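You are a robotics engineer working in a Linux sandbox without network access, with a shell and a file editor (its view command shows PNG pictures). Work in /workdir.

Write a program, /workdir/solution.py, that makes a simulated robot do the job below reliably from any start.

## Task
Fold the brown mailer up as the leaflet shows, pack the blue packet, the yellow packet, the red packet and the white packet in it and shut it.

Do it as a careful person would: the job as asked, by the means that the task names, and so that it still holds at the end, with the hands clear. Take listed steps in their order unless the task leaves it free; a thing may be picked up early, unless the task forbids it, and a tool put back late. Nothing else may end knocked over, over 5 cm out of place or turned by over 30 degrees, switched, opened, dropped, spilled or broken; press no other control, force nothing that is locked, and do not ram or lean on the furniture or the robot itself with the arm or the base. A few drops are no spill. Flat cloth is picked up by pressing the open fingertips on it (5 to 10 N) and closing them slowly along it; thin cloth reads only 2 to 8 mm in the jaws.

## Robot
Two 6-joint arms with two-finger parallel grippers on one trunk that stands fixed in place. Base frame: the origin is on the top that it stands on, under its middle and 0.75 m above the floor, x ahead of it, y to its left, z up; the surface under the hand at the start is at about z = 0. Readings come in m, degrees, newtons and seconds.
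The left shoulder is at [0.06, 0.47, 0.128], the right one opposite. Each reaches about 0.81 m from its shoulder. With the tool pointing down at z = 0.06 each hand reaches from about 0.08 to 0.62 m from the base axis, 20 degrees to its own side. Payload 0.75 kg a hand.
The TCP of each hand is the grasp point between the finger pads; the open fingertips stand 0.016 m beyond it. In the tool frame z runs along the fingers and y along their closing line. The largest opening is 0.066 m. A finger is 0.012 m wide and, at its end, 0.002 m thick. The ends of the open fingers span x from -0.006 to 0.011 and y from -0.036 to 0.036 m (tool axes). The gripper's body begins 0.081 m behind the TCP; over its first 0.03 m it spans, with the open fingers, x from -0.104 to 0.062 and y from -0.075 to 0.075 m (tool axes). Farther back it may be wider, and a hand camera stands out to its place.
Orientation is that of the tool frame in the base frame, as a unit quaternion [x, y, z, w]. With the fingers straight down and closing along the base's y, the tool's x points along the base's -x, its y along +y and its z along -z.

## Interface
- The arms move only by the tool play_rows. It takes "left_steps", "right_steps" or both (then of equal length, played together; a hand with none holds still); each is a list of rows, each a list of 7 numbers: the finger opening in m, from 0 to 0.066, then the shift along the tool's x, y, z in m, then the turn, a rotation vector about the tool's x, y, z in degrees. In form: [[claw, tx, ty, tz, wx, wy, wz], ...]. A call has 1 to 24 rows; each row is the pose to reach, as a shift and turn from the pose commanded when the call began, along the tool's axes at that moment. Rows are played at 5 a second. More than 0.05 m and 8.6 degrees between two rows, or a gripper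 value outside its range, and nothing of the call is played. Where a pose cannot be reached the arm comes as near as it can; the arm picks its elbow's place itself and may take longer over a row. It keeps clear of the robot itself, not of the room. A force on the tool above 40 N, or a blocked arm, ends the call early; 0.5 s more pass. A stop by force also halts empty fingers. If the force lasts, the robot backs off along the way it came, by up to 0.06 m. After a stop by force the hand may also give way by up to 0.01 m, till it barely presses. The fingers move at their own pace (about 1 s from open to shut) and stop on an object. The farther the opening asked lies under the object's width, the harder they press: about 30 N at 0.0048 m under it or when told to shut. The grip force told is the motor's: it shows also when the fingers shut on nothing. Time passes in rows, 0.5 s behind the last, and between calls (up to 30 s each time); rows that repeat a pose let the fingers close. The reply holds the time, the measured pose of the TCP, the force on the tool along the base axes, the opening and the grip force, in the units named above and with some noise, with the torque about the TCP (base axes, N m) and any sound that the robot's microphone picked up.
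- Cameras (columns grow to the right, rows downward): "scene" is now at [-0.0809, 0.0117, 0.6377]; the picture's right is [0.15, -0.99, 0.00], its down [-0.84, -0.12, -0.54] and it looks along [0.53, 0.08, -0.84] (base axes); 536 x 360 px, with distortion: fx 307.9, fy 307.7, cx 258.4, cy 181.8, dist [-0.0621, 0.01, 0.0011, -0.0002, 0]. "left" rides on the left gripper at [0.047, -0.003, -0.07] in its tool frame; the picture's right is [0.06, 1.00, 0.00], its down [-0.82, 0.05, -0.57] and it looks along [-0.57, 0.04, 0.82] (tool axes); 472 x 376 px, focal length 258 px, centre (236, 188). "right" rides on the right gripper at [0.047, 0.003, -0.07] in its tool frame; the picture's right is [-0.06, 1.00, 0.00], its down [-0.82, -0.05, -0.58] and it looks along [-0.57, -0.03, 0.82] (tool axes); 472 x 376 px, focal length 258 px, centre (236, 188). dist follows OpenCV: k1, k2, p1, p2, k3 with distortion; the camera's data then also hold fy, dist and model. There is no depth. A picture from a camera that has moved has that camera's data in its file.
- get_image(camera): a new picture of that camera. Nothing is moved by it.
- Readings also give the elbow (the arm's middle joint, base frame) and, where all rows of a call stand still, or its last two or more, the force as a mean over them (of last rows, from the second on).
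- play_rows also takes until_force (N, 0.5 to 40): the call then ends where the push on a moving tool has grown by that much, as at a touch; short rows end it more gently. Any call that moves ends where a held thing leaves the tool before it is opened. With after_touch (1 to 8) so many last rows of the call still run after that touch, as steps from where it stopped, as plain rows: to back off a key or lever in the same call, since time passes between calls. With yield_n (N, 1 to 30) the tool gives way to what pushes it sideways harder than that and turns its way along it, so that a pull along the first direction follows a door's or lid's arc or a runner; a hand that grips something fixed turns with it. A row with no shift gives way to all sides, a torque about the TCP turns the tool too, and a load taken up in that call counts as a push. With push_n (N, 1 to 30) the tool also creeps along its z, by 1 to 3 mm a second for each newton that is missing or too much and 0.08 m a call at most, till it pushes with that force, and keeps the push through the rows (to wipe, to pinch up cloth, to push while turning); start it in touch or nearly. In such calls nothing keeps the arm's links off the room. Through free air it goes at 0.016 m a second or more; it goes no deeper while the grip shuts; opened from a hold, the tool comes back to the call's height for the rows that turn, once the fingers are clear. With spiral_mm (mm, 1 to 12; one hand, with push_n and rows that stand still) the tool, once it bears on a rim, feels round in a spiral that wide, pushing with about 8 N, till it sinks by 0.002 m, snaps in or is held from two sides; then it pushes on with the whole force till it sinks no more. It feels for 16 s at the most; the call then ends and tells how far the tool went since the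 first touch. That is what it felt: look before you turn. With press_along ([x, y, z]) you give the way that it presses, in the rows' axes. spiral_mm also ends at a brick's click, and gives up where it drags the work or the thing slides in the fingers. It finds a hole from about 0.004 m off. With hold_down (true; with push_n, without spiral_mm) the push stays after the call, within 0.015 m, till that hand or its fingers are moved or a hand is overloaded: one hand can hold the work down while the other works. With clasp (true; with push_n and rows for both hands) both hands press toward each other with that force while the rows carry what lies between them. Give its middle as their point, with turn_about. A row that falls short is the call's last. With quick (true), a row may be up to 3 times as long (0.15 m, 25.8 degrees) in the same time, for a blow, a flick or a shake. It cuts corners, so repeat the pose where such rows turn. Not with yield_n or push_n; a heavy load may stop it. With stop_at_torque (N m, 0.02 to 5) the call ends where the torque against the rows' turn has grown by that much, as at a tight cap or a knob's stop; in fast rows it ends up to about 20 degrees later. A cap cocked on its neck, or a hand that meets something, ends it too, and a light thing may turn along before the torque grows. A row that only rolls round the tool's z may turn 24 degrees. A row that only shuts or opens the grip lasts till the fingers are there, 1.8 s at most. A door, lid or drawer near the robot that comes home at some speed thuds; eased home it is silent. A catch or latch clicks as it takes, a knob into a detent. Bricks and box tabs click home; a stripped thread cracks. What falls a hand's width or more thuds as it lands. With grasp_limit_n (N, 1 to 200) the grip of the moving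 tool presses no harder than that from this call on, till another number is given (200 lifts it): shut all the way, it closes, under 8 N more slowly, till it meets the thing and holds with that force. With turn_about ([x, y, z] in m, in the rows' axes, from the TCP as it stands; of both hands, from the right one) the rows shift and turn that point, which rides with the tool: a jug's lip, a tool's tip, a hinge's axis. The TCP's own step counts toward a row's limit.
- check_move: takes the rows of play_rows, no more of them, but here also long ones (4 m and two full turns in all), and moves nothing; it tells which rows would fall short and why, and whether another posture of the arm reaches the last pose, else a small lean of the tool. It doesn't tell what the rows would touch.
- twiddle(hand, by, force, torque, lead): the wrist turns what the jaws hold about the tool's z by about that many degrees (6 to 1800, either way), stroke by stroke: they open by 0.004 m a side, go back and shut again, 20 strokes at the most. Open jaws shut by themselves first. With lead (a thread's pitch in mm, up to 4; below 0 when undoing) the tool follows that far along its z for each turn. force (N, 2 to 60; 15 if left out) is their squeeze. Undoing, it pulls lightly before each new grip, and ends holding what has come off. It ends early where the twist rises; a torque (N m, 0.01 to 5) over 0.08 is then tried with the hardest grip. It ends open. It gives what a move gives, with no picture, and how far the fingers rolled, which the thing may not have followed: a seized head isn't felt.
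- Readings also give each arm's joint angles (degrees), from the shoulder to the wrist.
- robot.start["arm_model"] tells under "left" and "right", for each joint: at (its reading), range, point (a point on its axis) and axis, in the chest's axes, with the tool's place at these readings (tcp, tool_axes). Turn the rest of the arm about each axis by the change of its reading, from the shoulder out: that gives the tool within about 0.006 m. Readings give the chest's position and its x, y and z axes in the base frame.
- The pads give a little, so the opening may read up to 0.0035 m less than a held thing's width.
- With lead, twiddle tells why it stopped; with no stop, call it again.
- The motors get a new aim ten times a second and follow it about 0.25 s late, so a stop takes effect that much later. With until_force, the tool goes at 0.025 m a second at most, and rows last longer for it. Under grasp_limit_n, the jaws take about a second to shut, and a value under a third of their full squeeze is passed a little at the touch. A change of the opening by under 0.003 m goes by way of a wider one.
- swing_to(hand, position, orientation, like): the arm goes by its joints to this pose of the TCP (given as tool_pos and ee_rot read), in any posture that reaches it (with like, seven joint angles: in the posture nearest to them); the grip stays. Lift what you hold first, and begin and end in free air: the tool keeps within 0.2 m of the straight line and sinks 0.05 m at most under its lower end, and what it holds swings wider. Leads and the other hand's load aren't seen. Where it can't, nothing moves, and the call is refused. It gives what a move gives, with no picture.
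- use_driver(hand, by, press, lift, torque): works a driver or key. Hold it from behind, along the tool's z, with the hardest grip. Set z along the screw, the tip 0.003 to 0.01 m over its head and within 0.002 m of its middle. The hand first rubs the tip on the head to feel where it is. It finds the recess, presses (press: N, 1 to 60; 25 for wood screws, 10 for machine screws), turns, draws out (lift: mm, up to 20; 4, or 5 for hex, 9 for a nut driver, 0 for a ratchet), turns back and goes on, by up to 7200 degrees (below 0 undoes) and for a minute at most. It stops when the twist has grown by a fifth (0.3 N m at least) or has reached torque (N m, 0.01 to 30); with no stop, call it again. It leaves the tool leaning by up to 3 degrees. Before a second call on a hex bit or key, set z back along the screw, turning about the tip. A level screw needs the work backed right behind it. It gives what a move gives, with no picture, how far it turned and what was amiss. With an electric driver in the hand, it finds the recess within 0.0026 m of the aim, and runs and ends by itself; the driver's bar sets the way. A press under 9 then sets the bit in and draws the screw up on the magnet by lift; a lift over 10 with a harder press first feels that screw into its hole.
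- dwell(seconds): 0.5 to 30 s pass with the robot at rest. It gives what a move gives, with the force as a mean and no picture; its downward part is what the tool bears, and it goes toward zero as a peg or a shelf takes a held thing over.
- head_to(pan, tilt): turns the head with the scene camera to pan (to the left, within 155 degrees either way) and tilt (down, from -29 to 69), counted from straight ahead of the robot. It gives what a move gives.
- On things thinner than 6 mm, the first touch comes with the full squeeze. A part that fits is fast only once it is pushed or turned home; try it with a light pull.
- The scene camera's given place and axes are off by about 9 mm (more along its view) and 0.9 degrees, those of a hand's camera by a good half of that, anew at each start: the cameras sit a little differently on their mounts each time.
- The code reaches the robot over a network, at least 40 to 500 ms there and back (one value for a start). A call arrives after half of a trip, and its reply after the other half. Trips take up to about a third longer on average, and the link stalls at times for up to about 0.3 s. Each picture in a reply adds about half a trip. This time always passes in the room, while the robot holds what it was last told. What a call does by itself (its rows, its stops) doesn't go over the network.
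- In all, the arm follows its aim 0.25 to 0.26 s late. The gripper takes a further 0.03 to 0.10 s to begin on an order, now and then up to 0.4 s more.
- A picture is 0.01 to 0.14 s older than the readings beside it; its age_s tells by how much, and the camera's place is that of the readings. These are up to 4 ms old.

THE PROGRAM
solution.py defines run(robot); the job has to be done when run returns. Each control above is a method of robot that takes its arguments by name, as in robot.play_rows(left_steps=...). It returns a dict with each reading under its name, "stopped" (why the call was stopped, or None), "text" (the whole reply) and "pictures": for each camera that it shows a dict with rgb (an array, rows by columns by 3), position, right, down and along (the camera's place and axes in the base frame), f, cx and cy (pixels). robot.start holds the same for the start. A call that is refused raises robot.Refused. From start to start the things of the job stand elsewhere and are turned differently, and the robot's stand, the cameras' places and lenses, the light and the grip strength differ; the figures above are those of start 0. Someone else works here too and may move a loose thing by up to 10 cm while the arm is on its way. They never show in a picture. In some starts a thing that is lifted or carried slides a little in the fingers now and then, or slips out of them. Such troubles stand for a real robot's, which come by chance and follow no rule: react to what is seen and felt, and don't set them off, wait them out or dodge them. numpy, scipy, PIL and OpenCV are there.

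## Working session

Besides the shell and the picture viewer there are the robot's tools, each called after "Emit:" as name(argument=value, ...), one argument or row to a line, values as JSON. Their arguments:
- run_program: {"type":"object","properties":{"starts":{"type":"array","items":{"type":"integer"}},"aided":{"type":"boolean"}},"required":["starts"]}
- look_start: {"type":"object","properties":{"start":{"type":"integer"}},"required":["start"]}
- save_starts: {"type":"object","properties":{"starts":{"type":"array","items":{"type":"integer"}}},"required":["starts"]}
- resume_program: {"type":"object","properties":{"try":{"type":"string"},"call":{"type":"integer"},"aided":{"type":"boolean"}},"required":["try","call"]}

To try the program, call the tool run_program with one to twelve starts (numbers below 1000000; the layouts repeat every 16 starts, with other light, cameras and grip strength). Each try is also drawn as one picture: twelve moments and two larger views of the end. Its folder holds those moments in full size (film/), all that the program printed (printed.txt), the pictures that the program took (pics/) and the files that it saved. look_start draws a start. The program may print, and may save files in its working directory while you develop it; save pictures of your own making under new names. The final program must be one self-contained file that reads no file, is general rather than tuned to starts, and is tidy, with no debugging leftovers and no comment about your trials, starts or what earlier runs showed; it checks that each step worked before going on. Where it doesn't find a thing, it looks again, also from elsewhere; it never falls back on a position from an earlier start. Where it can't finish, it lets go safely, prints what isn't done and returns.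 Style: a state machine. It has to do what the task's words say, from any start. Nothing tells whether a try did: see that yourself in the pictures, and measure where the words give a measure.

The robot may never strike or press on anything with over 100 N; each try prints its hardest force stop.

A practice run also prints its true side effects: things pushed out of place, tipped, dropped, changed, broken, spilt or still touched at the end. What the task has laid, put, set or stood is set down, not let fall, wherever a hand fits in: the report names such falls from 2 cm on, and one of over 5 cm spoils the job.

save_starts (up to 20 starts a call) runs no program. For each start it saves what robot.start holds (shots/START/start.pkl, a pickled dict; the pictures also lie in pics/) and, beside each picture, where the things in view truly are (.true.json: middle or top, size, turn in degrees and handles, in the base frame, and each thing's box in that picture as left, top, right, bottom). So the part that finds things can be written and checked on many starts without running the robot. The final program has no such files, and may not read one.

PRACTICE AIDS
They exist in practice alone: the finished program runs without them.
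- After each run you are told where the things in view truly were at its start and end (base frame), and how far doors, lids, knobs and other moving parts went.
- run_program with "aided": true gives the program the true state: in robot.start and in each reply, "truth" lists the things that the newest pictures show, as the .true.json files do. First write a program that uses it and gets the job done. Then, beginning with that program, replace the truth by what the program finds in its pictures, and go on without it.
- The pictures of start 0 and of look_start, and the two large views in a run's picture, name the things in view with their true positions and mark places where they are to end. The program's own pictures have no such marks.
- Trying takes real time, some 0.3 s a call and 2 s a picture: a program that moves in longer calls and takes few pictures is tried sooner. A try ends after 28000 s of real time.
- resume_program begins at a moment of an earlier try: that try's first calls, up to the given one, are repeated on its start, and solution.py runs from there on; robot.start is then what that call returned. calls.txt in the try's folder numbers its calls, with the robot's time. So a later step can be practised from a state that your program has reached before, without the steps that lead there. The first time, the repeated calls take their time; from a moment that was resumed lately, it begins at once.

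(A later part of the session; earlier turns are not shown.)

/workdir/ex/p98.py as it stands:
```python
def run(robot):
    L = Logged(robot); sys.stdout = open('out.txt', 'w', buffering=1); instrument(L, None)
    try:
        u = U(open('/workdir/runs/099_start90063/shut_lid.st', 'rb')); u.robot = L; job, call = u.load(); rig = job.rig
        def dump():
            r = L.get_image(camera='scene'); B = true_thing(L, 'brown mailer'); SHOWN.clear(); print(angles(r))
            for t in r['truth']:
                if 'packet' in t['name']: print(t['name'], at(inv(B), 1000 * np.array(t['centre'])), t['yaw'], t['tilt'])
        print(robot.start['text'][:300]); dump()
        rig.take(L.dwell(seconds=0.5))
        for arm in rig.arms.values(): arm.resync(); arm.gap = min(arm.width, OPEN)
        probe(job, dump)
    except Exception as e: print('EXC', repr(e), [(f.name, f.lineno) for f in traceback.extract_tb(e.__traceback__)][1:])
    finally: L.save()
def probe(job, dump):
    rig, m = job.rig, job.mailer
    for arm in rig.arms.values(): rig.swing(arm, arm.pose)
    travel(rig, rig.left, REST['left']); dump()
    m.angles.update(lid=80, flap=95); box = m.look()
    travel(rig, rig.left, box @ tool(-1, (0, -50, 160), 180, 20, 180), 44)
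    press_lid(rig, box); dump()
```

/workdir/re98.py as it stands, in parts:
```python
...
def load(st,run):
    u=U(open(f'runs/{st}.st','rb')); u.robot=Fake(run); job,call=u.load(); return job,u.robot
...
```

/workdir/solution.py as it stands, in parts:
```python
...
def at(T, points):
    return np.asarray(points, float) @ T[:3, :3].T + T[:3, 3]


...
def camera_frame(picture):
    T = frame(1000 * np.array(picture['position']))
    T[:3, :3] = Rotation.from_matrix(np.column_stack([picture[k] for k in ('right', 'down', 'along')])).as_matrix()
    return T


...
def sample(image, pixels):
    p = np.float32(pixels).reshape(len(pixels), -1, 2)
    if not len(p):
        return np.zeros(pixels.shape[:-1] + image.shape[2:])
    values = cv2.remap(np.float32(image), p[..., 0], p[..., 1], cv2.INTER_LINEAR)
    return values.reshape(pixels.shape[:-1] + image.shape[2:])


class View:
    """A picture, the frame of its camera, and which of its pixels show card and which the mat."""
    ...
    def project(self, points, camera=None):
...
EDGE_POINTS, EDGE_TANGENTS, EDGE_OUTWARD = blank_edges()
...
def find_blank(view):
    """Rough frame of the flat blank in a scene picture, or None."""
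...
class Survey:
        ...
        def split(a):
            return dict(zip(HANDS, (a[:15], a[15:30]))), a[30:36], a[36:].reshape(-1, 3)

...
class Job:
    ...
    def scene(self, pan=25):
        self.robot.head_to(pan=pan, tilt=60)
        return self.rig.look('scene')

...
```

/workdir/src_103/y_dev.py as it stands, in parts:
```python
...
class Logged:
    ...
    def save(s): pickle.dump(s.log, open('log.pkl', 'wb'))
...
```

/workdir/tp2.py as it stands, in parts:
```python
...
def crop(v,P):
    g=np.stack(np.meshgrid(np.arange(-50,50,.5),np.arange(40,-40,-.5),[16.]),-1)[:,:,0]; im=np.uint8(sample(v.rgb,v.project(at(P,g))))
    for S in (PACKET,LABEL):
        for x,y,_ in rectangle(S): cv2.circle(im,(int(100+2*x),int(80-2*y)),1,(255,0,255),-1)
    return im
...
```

View /workdir/v/a.png

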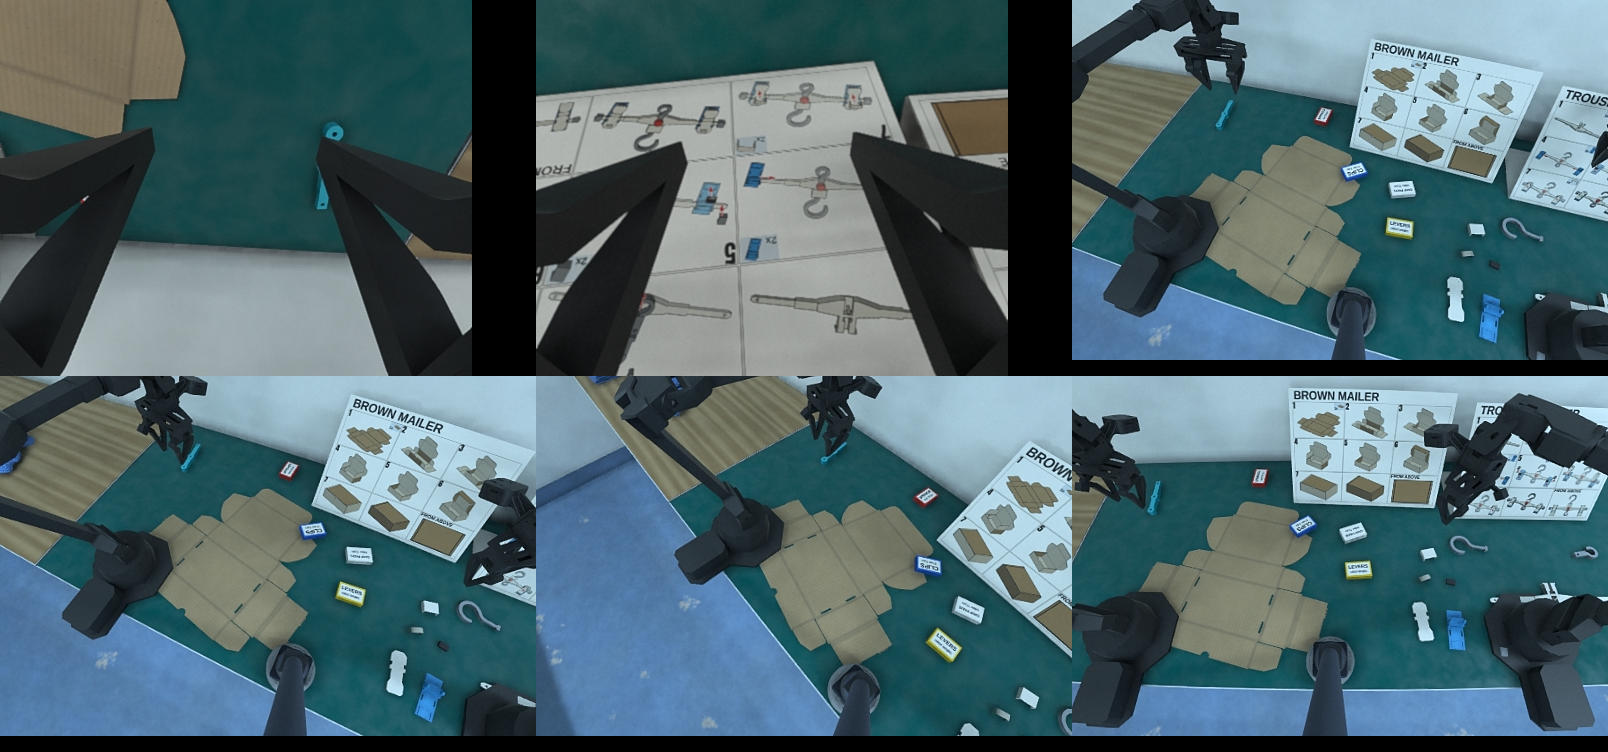

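```bash
cd /workdir && cmp solution.py solution_103.py; ls shots | wc -l; cat > t2.py <<'E'
import json,glob,numpy as np
from PIL import Image
from solution import *
def pic(f,gain=np.ones(3)):
    p=json.load(open(f[:-4]+'.json')); p['rgb']=np.array(Image.open(f).convert('RGB')); p['gain']=np.array(gain); return p
if __name__=='__main__':
  rows=[]
  for f in sorted(glob.glob('runs/09[78]*/pics/000_scene.png')+glob.glob('runs/103*/pics/000_scene.png')+glob.glob('shots/*/pics/*scene.png')):
    for g in ((1,1,1),(1.12,1,.88)):
        p=pic(f,g); v=View(p,camera_frame(p)); B=find_blank(v)
        if B is not None: break
    if B is None: print('none',f); continue
    c=np.median(sample(p['rgb'],v.project(at(B,EDGE_POINTS-15*EDGE_OUTWARD))),0)
    rows.append((c[0]/c[2],c[0]/c[1],c[1]/c[2],c[0],f.split('/')[1]))
  rows.sort(); print(len(rows))
  for r in rows[:6]+rows[-3:]: print(np.round(r[:4],2),r[4])
  A=np.array([r[:4] for r in rows]); print(A.min(0),np.median(A,0),A.max(0),np.log(A).std(0))
E
python3 t2.py
```

```text
23
59
[  1.14   0.97   1.17 119.69] 103_start120021
[  1.4    1.1    1.28 107.81] 32
[  1.41   1.14   1.24 120.03] 097_start70085
[  1.42   1.13   1.25 141.06] 097_start70051
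[  1.48   1.13   1.31 141.35] 2
[  1.48   1.17   1.27 120.02] 097_start70187
[  1.83   1.25   1.46 159.82] 80
[  1.91   1.28   1.49 129.89] 103_start120089
[  1.98   1.33   1.49 138.41] 4
[  1.1368042   0.9744036   1.1666666 107.81445  ] [  1.6595222   1.214715    1.3635147 135.49414  ] [  1.9755311   1.3256435   1.4941406 174.69824  ] [0.08765997 0.04620239 0.04660437 0.12109217]
```

```bash
cd /workdir && ls runs/103_start120106/pics/*.png | xargs -n1 basename | sed 's/.png//' | tail -62 | tr '\n' ' '; sed -n '/^def view_side/,$p' src/d_fold.py
```

```text
106_left 108_left 111_left 113_left 115_left 118_left 121_right 123_right 126_right 128_right 130_right 132_right 136_scene 138_scene 140_left 154_scene 156_scene 158_left 171_scene 173_scene 175_right 187_scene 189_scene 191_left 203_scene 205_scene 213_scene 242_scene 243_scene 247_scene 249_scene 259_scene 265_scene 280_scene 281_scene 285_scene 287_scene 291_scene 298_scene 306_right 312_scene 320_scene 328_left 334_scene 338_scene 347_scene 354_scene 361_scene 368_scene 370_scene 397_scene 404_scene 419_scene 426_scene 441_scene 448_scene 474_scene 481_scene 483_scene 509_scene 516_scene 518_scene def view_side(rig, box, side, height):
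    """A picture of one side of the mailer from close by."""
    arm = hand_at(rig, side)
    travel(rig, arm, box @ tool(side, (160 + height / 3, 10, height), 195, 15, 195), OPEN, 100)
    return rig.look(arm.hand)


def side_scoop(box, side, u, z, tilt):
    return box @ tool(side, (u, -4, z), 180, tilt, 90, -OPEN / 2)


def get_under_side(rig, lifter, side):
    arm = hand_at(rig, side)
    outside, under = (side_scoop(lifter.box, side, u, 8, 38) for u in (252, 222))
    hover(rig, arm, outside, OPEN, 110)
    rig.play({lifter.arm: [lifter.lift(27)], arm: [outside]}, speed=30)
    rig.move(arm, under)


def raise_side(rig, box, side):
    """Lifts the whole side past upright with the finger that is under it; it sinks back half way."""
    def stylus(angle):
        u, _, z = at(frame((SIDE_CREASE, 0, CARD / 2), -Y * angle), (114, 0, -8))
        return side_scoop(box, side, u, z, 38 - angle / 11)

    arm = hand_at(rig, side)
    rig.move(arm, *[stylus(a) for a in np.linspace(12, 98, 8)])
    rig.move(arm, *[stylus(a) for a in (80, 60, 38)], side_scoop(box, side, 225, 100, 25))
    travel(rig, arm, REST[arm.hand])


def ear_rods(box, end, wall, height=0, force=0, roll=0):
    """The left fingers laid across the top of one left ear, or of both (end 0), while the walls stand at that angle.
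    A roll brings more of the force onto the back ear."""
    _, v, z = at(wall_frame(1, wall), (0, 53, 50))
    middle = 2 + (end * v if end else np.interp(wall, (72, 86), (2, 0)))
    pose = box @ tool(-1, (EAR_CREASE + 2, middle, z + height), 180, 62, 180) @ frame((-11, 0, 16), -Z * roll)
    return Step(pose, SHUT if end else min(2 * v - 6, OPEN), -Z * force)


def press_ears(rig, box):
    """Pushes the left ears down, which draws the front and back walls upright, and keeps them so."""
    hover(rig, rig.left, ear_rods(box, -1, 65, 5).pose, SHUT, 100)
    for end in (-1, 1):
        rig.move(rig.left, *[ear_rods(box, end, *p) for p in ((65, 10), (65, 0), (75, 0), (85, 0), (78, 15))], speed=70)
    rig.move(rig.left, ear_rods(box, 0, 72, 12), WAIT, WAIT, *[ear_rods(box, 0, a, 0, 9) for a in (72, 72, 72, 76, 80, 84)], speed=40)


def ease_front_ear(rig, box, wall, roll):
    """Lets the front wall sink back a little, out of the inner wall's way, while the back wall stays upright."""
    rig.move(rig.left, *[ear_rods(box @ frame(-2 * Y), 0, wall - 2.5, roll / 3, 7, roll + 5)] * 2, speed=30)


def square_ears(rig, box):
    """Nudges the left ears back in, so that they do not stand over the outer wall."""
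    outside, inside = (box @ tool(-1, (u, 0, 28), 180, 30, 180) for u in (150, 97))
    hover(rig, rig.left, outside, 40, 110)
    rig.move(rig.left, outside, inside, WAIT, outside)


# The tip of the inner finger, the hand's tilt and its opening. The pinch rises to lift the tabs over the floor.
HOOK = [(215, 65, 22, SHUT), (200, 65, 22, SHUT), (165, 97, 22, 20), (115, 105, 22, 40), (90, 86, 25, 40), (85, 71, 25, 35)]
CUP = [(150, 85, 25, OPEN), (110, 78, 25, OPEN), (90, 76, 25, 48), (85, 71, 25, 35)]  # for a side that is partly rolled already
CURL = [(85, 60, 20, 35), (87, 50, 10, 31), (86, 38, 0, 31), (84, 12, 0, 31)]
PINCH = [(94, 9, 0, 21), (100, 11, 0, 9), (103, 15, 0, 3), (103, 19, 0, 3)]


def astride_side(box, side, u, z, tilt, gap, force=0):
    return Step(box @ tool(side, (u, -4, z), 180, tilt, -90, -gap / 2), gap, -Z * force)


def curl_side(rig, box, side, curled):
    """Stands the outer wall up and rolls the inner one over the ears."""
    arm = hand_at(rig, side)
    path = [astride_side(box, side, *p) for p in (CUP if curled else HOOK)]
    travel(rig, arm, backed(path[0].pose, 50), path[0].gap, 110)
    rig.move(arm, *path, speed=80, twist=4)


def pinch_side(rig, box, side):
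    """Pinches the inner wall against the outer one, then strokes it down with a light grip, so that its tabs go into the slots."""
    def fingers(z, gap, force=0):
        return astride_side(box, side, EAR_CREASE - gap / 2, z, 0, gap, force)

    arm = hand_at(rig, side)
    rig.move(arm, *[astride_side(box, side, *p) for p in CURL], speed=40, twist=4)
    for _ in range(5):
        if arm.width > 10:
            rig.move(arm, *[astride_side(box, side, *p) for p in PINCH], WAIT, speed=25, twist=4)
    require(arm.width <= 10, 'the inner wall does not close')
    rig.move(arm, fingers(15, 3), *[fingers(15, 3, 18)] * 2, speed=25)
    rig.move(arm, *[fingers(15, 3, 18)] * 4, *[fingers(13, 3, 18)] * 4, speed=5, squeeze=12)
    rig.move(arm, fingers(12, 3), fingers(12, 9), fingers(12, 15), fingers(14, 26), fingers(90, 36), squeeze=12)


def seat_side(rig, box, side, slant=0):
    """Presses the inner edge of the rolled wall's top, so that its tabs sink fully into the floor.
    A slant to the front keeps the gripper's body off a folded tuck flap."""
    arm = hand_at(rig, side)
    for u in (102, 99):
        pose = box @ frame((0, -36 - slant / 3, 66), X * slant) @ tool(side, (u, 12, 0), 180, 0, 180)
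        hover(rig, arm, pose, 24, 80)
        rig.move(arm, pose, *[Step(pose, None, -20 * Z)] * 3, raised(pose, 20), speed=40)
```

```bash
cd /workdir && python3 - <<'E'
from PIL import Image,ImageDraw
W,H=390,310
im=Image.new('RGB',(W*4,H*3))
for i,n in enumerate('298_scene 306_right 312_scene 328_left 334_scene 347_scene 354_scene 361_scene 368_scene 370_scene 397_scene 404_scene'.split()):
    p=Image.open(f'runs/103_start120106/pics/{n}.png')
    if 'scene' in n: p=p.crop((180,55,420,245))
    im.paste(p.resize((W,H),Image.LANCZOS),(W*(i%4),H*(i//4))); ImageDraw.Draw(im).text((W*(i%4)+3,H*(i//4)+3),n,fill='yellow')
im.save('v/a.png')
E
awk '{d=$2-p; p=$2; if($1>=335&&$1<=392) printf "%s:%.1f%s ", $1,d,($4=="play_rows"?"":substr($4,1,1))}' runs/103_start120106/calls.txt
```

```text
335:4.7 336:0.1g 337:8.7 338:4.1 339:1.1 340:3.0 341:2.4 342:1.7 343:2.6 344:2.9 345:2.6 346:0.8s 347:1.0s 348:1.1 349:0.8 350:2.7 351:1.4 352:0.9 353:2.6 354:2.2 355:1.2 356:2.3 357:1.8 358:0.8 359:3.1 360:0.9s 361:0.8s 362:0.1g 363:7.9 364:0.8 365:1.9 366:2.8 367:3.5 368:1.0 369:0.2g 370:8.0 371:2.7 372:1.0 373:3.3 374:0.9s 375:0.8s 376:2.2 377:1.3 378:3.8 379:1.9 380:0.8 381:3.9 382:0.8s 383:0.9s 384:0.1g 385:9.1 386:0.8 387:1.9 388:2.8 389:3.5 390:1.0 391:0.2g 392:9.0 
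```

View /workdir/v/a.png

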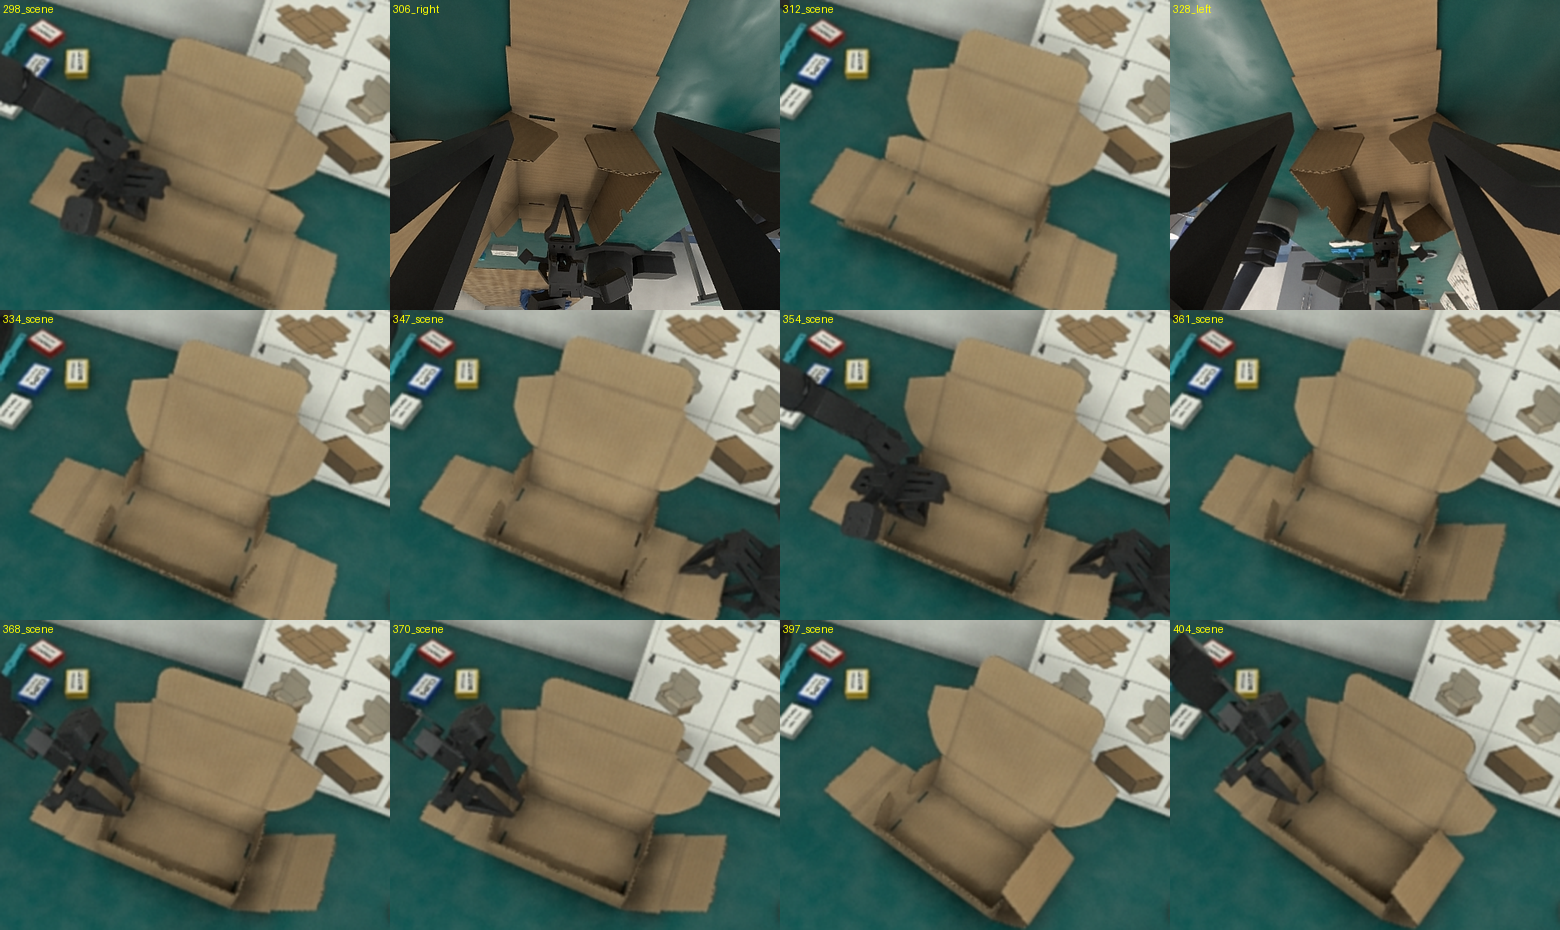

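```bash
cd /workdir
sed -n '/STATE roll_right_wall/,/STATE roll_left/p' runs/099_start90063/out.txt | tail -32 | cut -c1-150; n=$(grep "curl_side" runs/099_start90063/out.txt | head -1 | cut -d' ' -f1); awk -v n=$n '{d=$2-p; p=$2; if($1>=n-10&&$1<=n+22) printf "%s:%.1f%s ", $1,d,($4=="play_rows"?"":substr($4,1,1))}' runs/099_start90063/calls.txt; echo; awk '{d=$2-p; p=$2; if($1>=322&&$1<=362) printf "%s:%.1f%s ", $1,d,($4=="play_rows"?"":substr($4,1,1))}' runs/103_start120106/calls.txt; echo; for r in runs/103*; do echo $r $(grep swing $r/calls.txt | awk '{printf "%s ",$1}'); done
```

```text
283  .retire l e0,1,3 F7,-5,0 w0.0 
284  .travel<retire l e0,-0,2 F-6,-0,-5 w0.0 
285 LOOK roll_right_wall q0 244,84,-89 err -2.4,2.6,0.6
286  .travel<hover l e-1,0,-2 F2,0,4 w0.0 
287  .hover<press_ears l e-3,1,-2 F1,0,5 w0.0 
288  .press_ears l e-1,-0,0 F7,-3,-6 w0.0 fw=78
289  .press_ears l e-0,0,0 F0,1,-7 w0.0 bw=73 lbe=88
290  .press_ears l e-3,1,-2 F-1,0,14 w37.6 bw=85 fw=86 lbe=90 lfe=85
291  .roll_right_wall l e-2,1,-2 F1,-0,14 w33.8 bw=87 fw=88
292 LOOK roll_right_wall q0 244,84,-89 err -2.2,2.4,0.6
293  .travel<curl_side r e-1,0,-1 F1,0,5 w0.0 
294  .curl_side r e3,2,4 F-3,-8,5 w35.3 rbe=90 rfe=90 riw=12 row=90 rwt=63
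295  .ease_front_ear l e-3,1,-2 F5,-1,-0 w39.1 fw=83 lbe=89 lfe=86 rwt=65
296  .pinch_side r e-1,2,1 F1,3,5 w31.2 bw=88 fw=85 riw=69 rwt=91
297  .pinch_side r e0,1,-1 F2,9,-7 w8.4 M248,84,4/-89/1 lbe=91 lfe=88 low=1 riw=111 rwt=69
298  .pinch_side r e0,1,-2 F3,9,24 w8.4 M248,84,2/-89/0 lbe=89 lfe=86 riw=103 rwt=77
TEXT 299 ['heard: click, click']
299  .pinch_side r e0,1,-0 F3,10,25 w8.4 riw=100 rwt=80
300  .pinch_side r e3,1,2 F0,1,-6 w35.7 
301  .travel<hover r e0,-0,-1 F2,1,5 w23.6 
302  .hover<seat_side r e0,0,-1 F1,1,5 w23.6 
303  .seat_side r e-0,1,0 F1,0,-7 w23.6 riw=90 row=90 rwt=89
304  .travel<hover r e-0,1,1 F-3,-12,0 w23.6 
305  .hover<seat_side r e-1,1,0 F-1,1,3 w23.6 
306  .seat_side r e-0,1,1 F0,2,-6 w23.6 lfe=86
307  .retire r e-1,-0,-1 F6,13,-0 w23.6 lbe=88
308  .travel<retire r e-1,-1,-1 F-0,1,-7 w23.6 
309  .travel<retire r e-1,0,-1 F1,1,-7 w23.6 
310  .roll_right_wall l e0,0,1 F2,0,-7 w39.5 
311  .retire l e1,-1,1 F9,-1,-4 w39.5 
312  .travel<retire l e0,-0,0 F-6,2,-6 w39.5 
312 STATE roll_left_wall call 312 M248,84,2/-89/0 rwt=90
283:1.4 284:5.6 285:0.2g 286:7.0 287:0.9 288:2.0 289:3.2 290:3.6 291:1.2 292:0.3g 293:8.2 294:3.8 295:1.4 296:3.2 297:2.0 298:1.8 299:2.7 300:2.6 301:3.2 302:1.0 303:2.9 304:1.6 305:1.0 306:2.8 307:1.4 308:0.9 309:2.4 310:1.3 311:1.4 312:3.2 313:0.3g 314:7.5 315:2.8 
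322:2.3 323:2.2 324:2.3 325:1.2 326:5.5 327:0.1g 328:6.8 329:0.9 330:1.9 331:2.8 332:3.5 333:1.1 334:0.1g 335:4.7 336:0.1g 337:8.7 338:4.1 339:1.1 340:3.0 341:2.4 342:1.7 343:2.6 344:2.9 345:2.6 346:0.8s 347:1.0s 348:1.1 349:0.8 350:2.7 351:1.4 352:0.9 353:2.6 354:2.2 355:1.2 356:2.3 357:1.8 358:0.8 359:3.1 360:0.9s 361:0.8s 362:0.1g 
runs/103_start120004 1 2
runs/103_start120021 1 2 9 10 11 12 19 20 21 22 29 30 31 32 39 40 41 42 49 50 51 52 59 60
runs/103_start120038 1 2
runs/103_start120055 1 2
runs/103_start120072 1 2
runs/103_start120089 1 2
runs/103_start120106 1 2 346 347 360 361 374 375 382 383 396 397 404 405 436 437 470 471 486 487 494 495
runs/103_start120123 1 2 127 128
runs/103_start120140 1 2 78 79
runs/103_start120157 1 2 160 161 171 172
runs/103_start120174 1 2 423 424 523 524 566 567
runs/103_start120191 1 2 503 504
```

```bash
cd /workdir && ls && wc -l src/*.py
```

```text
__pycache__
a.txt
an1.py
an10.py
an11.py
an2.py
an3.py
an4.py
an5.py
an6.py
an7.py
an8.py
an9.py
b.py
b.txt
base.py
crop.py
dev.py
dry.py
e.py
e1.py
ed.py
end.sh
ends.py
ex
geo.py
last.sh
li.py
live.sh
mk.sh
mont.py
o1.py
o2.py
o3.py
o4.py
o5.py
opt.py
out.sh
ov.py
pics
pk.py
pk2.py
plan.py
plot.py
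pnp.pkl
ps.py
rb.py
re98.py
runs
seg.sh
shots
solution.py
solution_094.py
solution_095.py
solution_097.py
solution_103.py
src
src_073
src_080
src_089
src_091
src_094
src_095
src_097
src_103
src_old
start0
strip.py
t.py
t1.py
t13.py
t1a.txt
t1b.txt
t2.py
t3.py
tab.py
tg.py
tk.py
tp.py
tp2.py
tr.py
tv.py
txt.py
unused.py
v
v.png
v1.py
v2.py
vis.py
why.sh
wl.py
wl2.py
  340 src/a_arm.py
   42 src/b_model.py
  227 src/bb_view.py
  211 src/bc_track.py
  118 src/bd_table.py
  115 src/c_moves.py
  275 src/d_fold.py
  113 src/e_pack.py
   90 src/f_lid.py
  412 src/m_job.py
   97 src/y_dev.py
 2040 total
```

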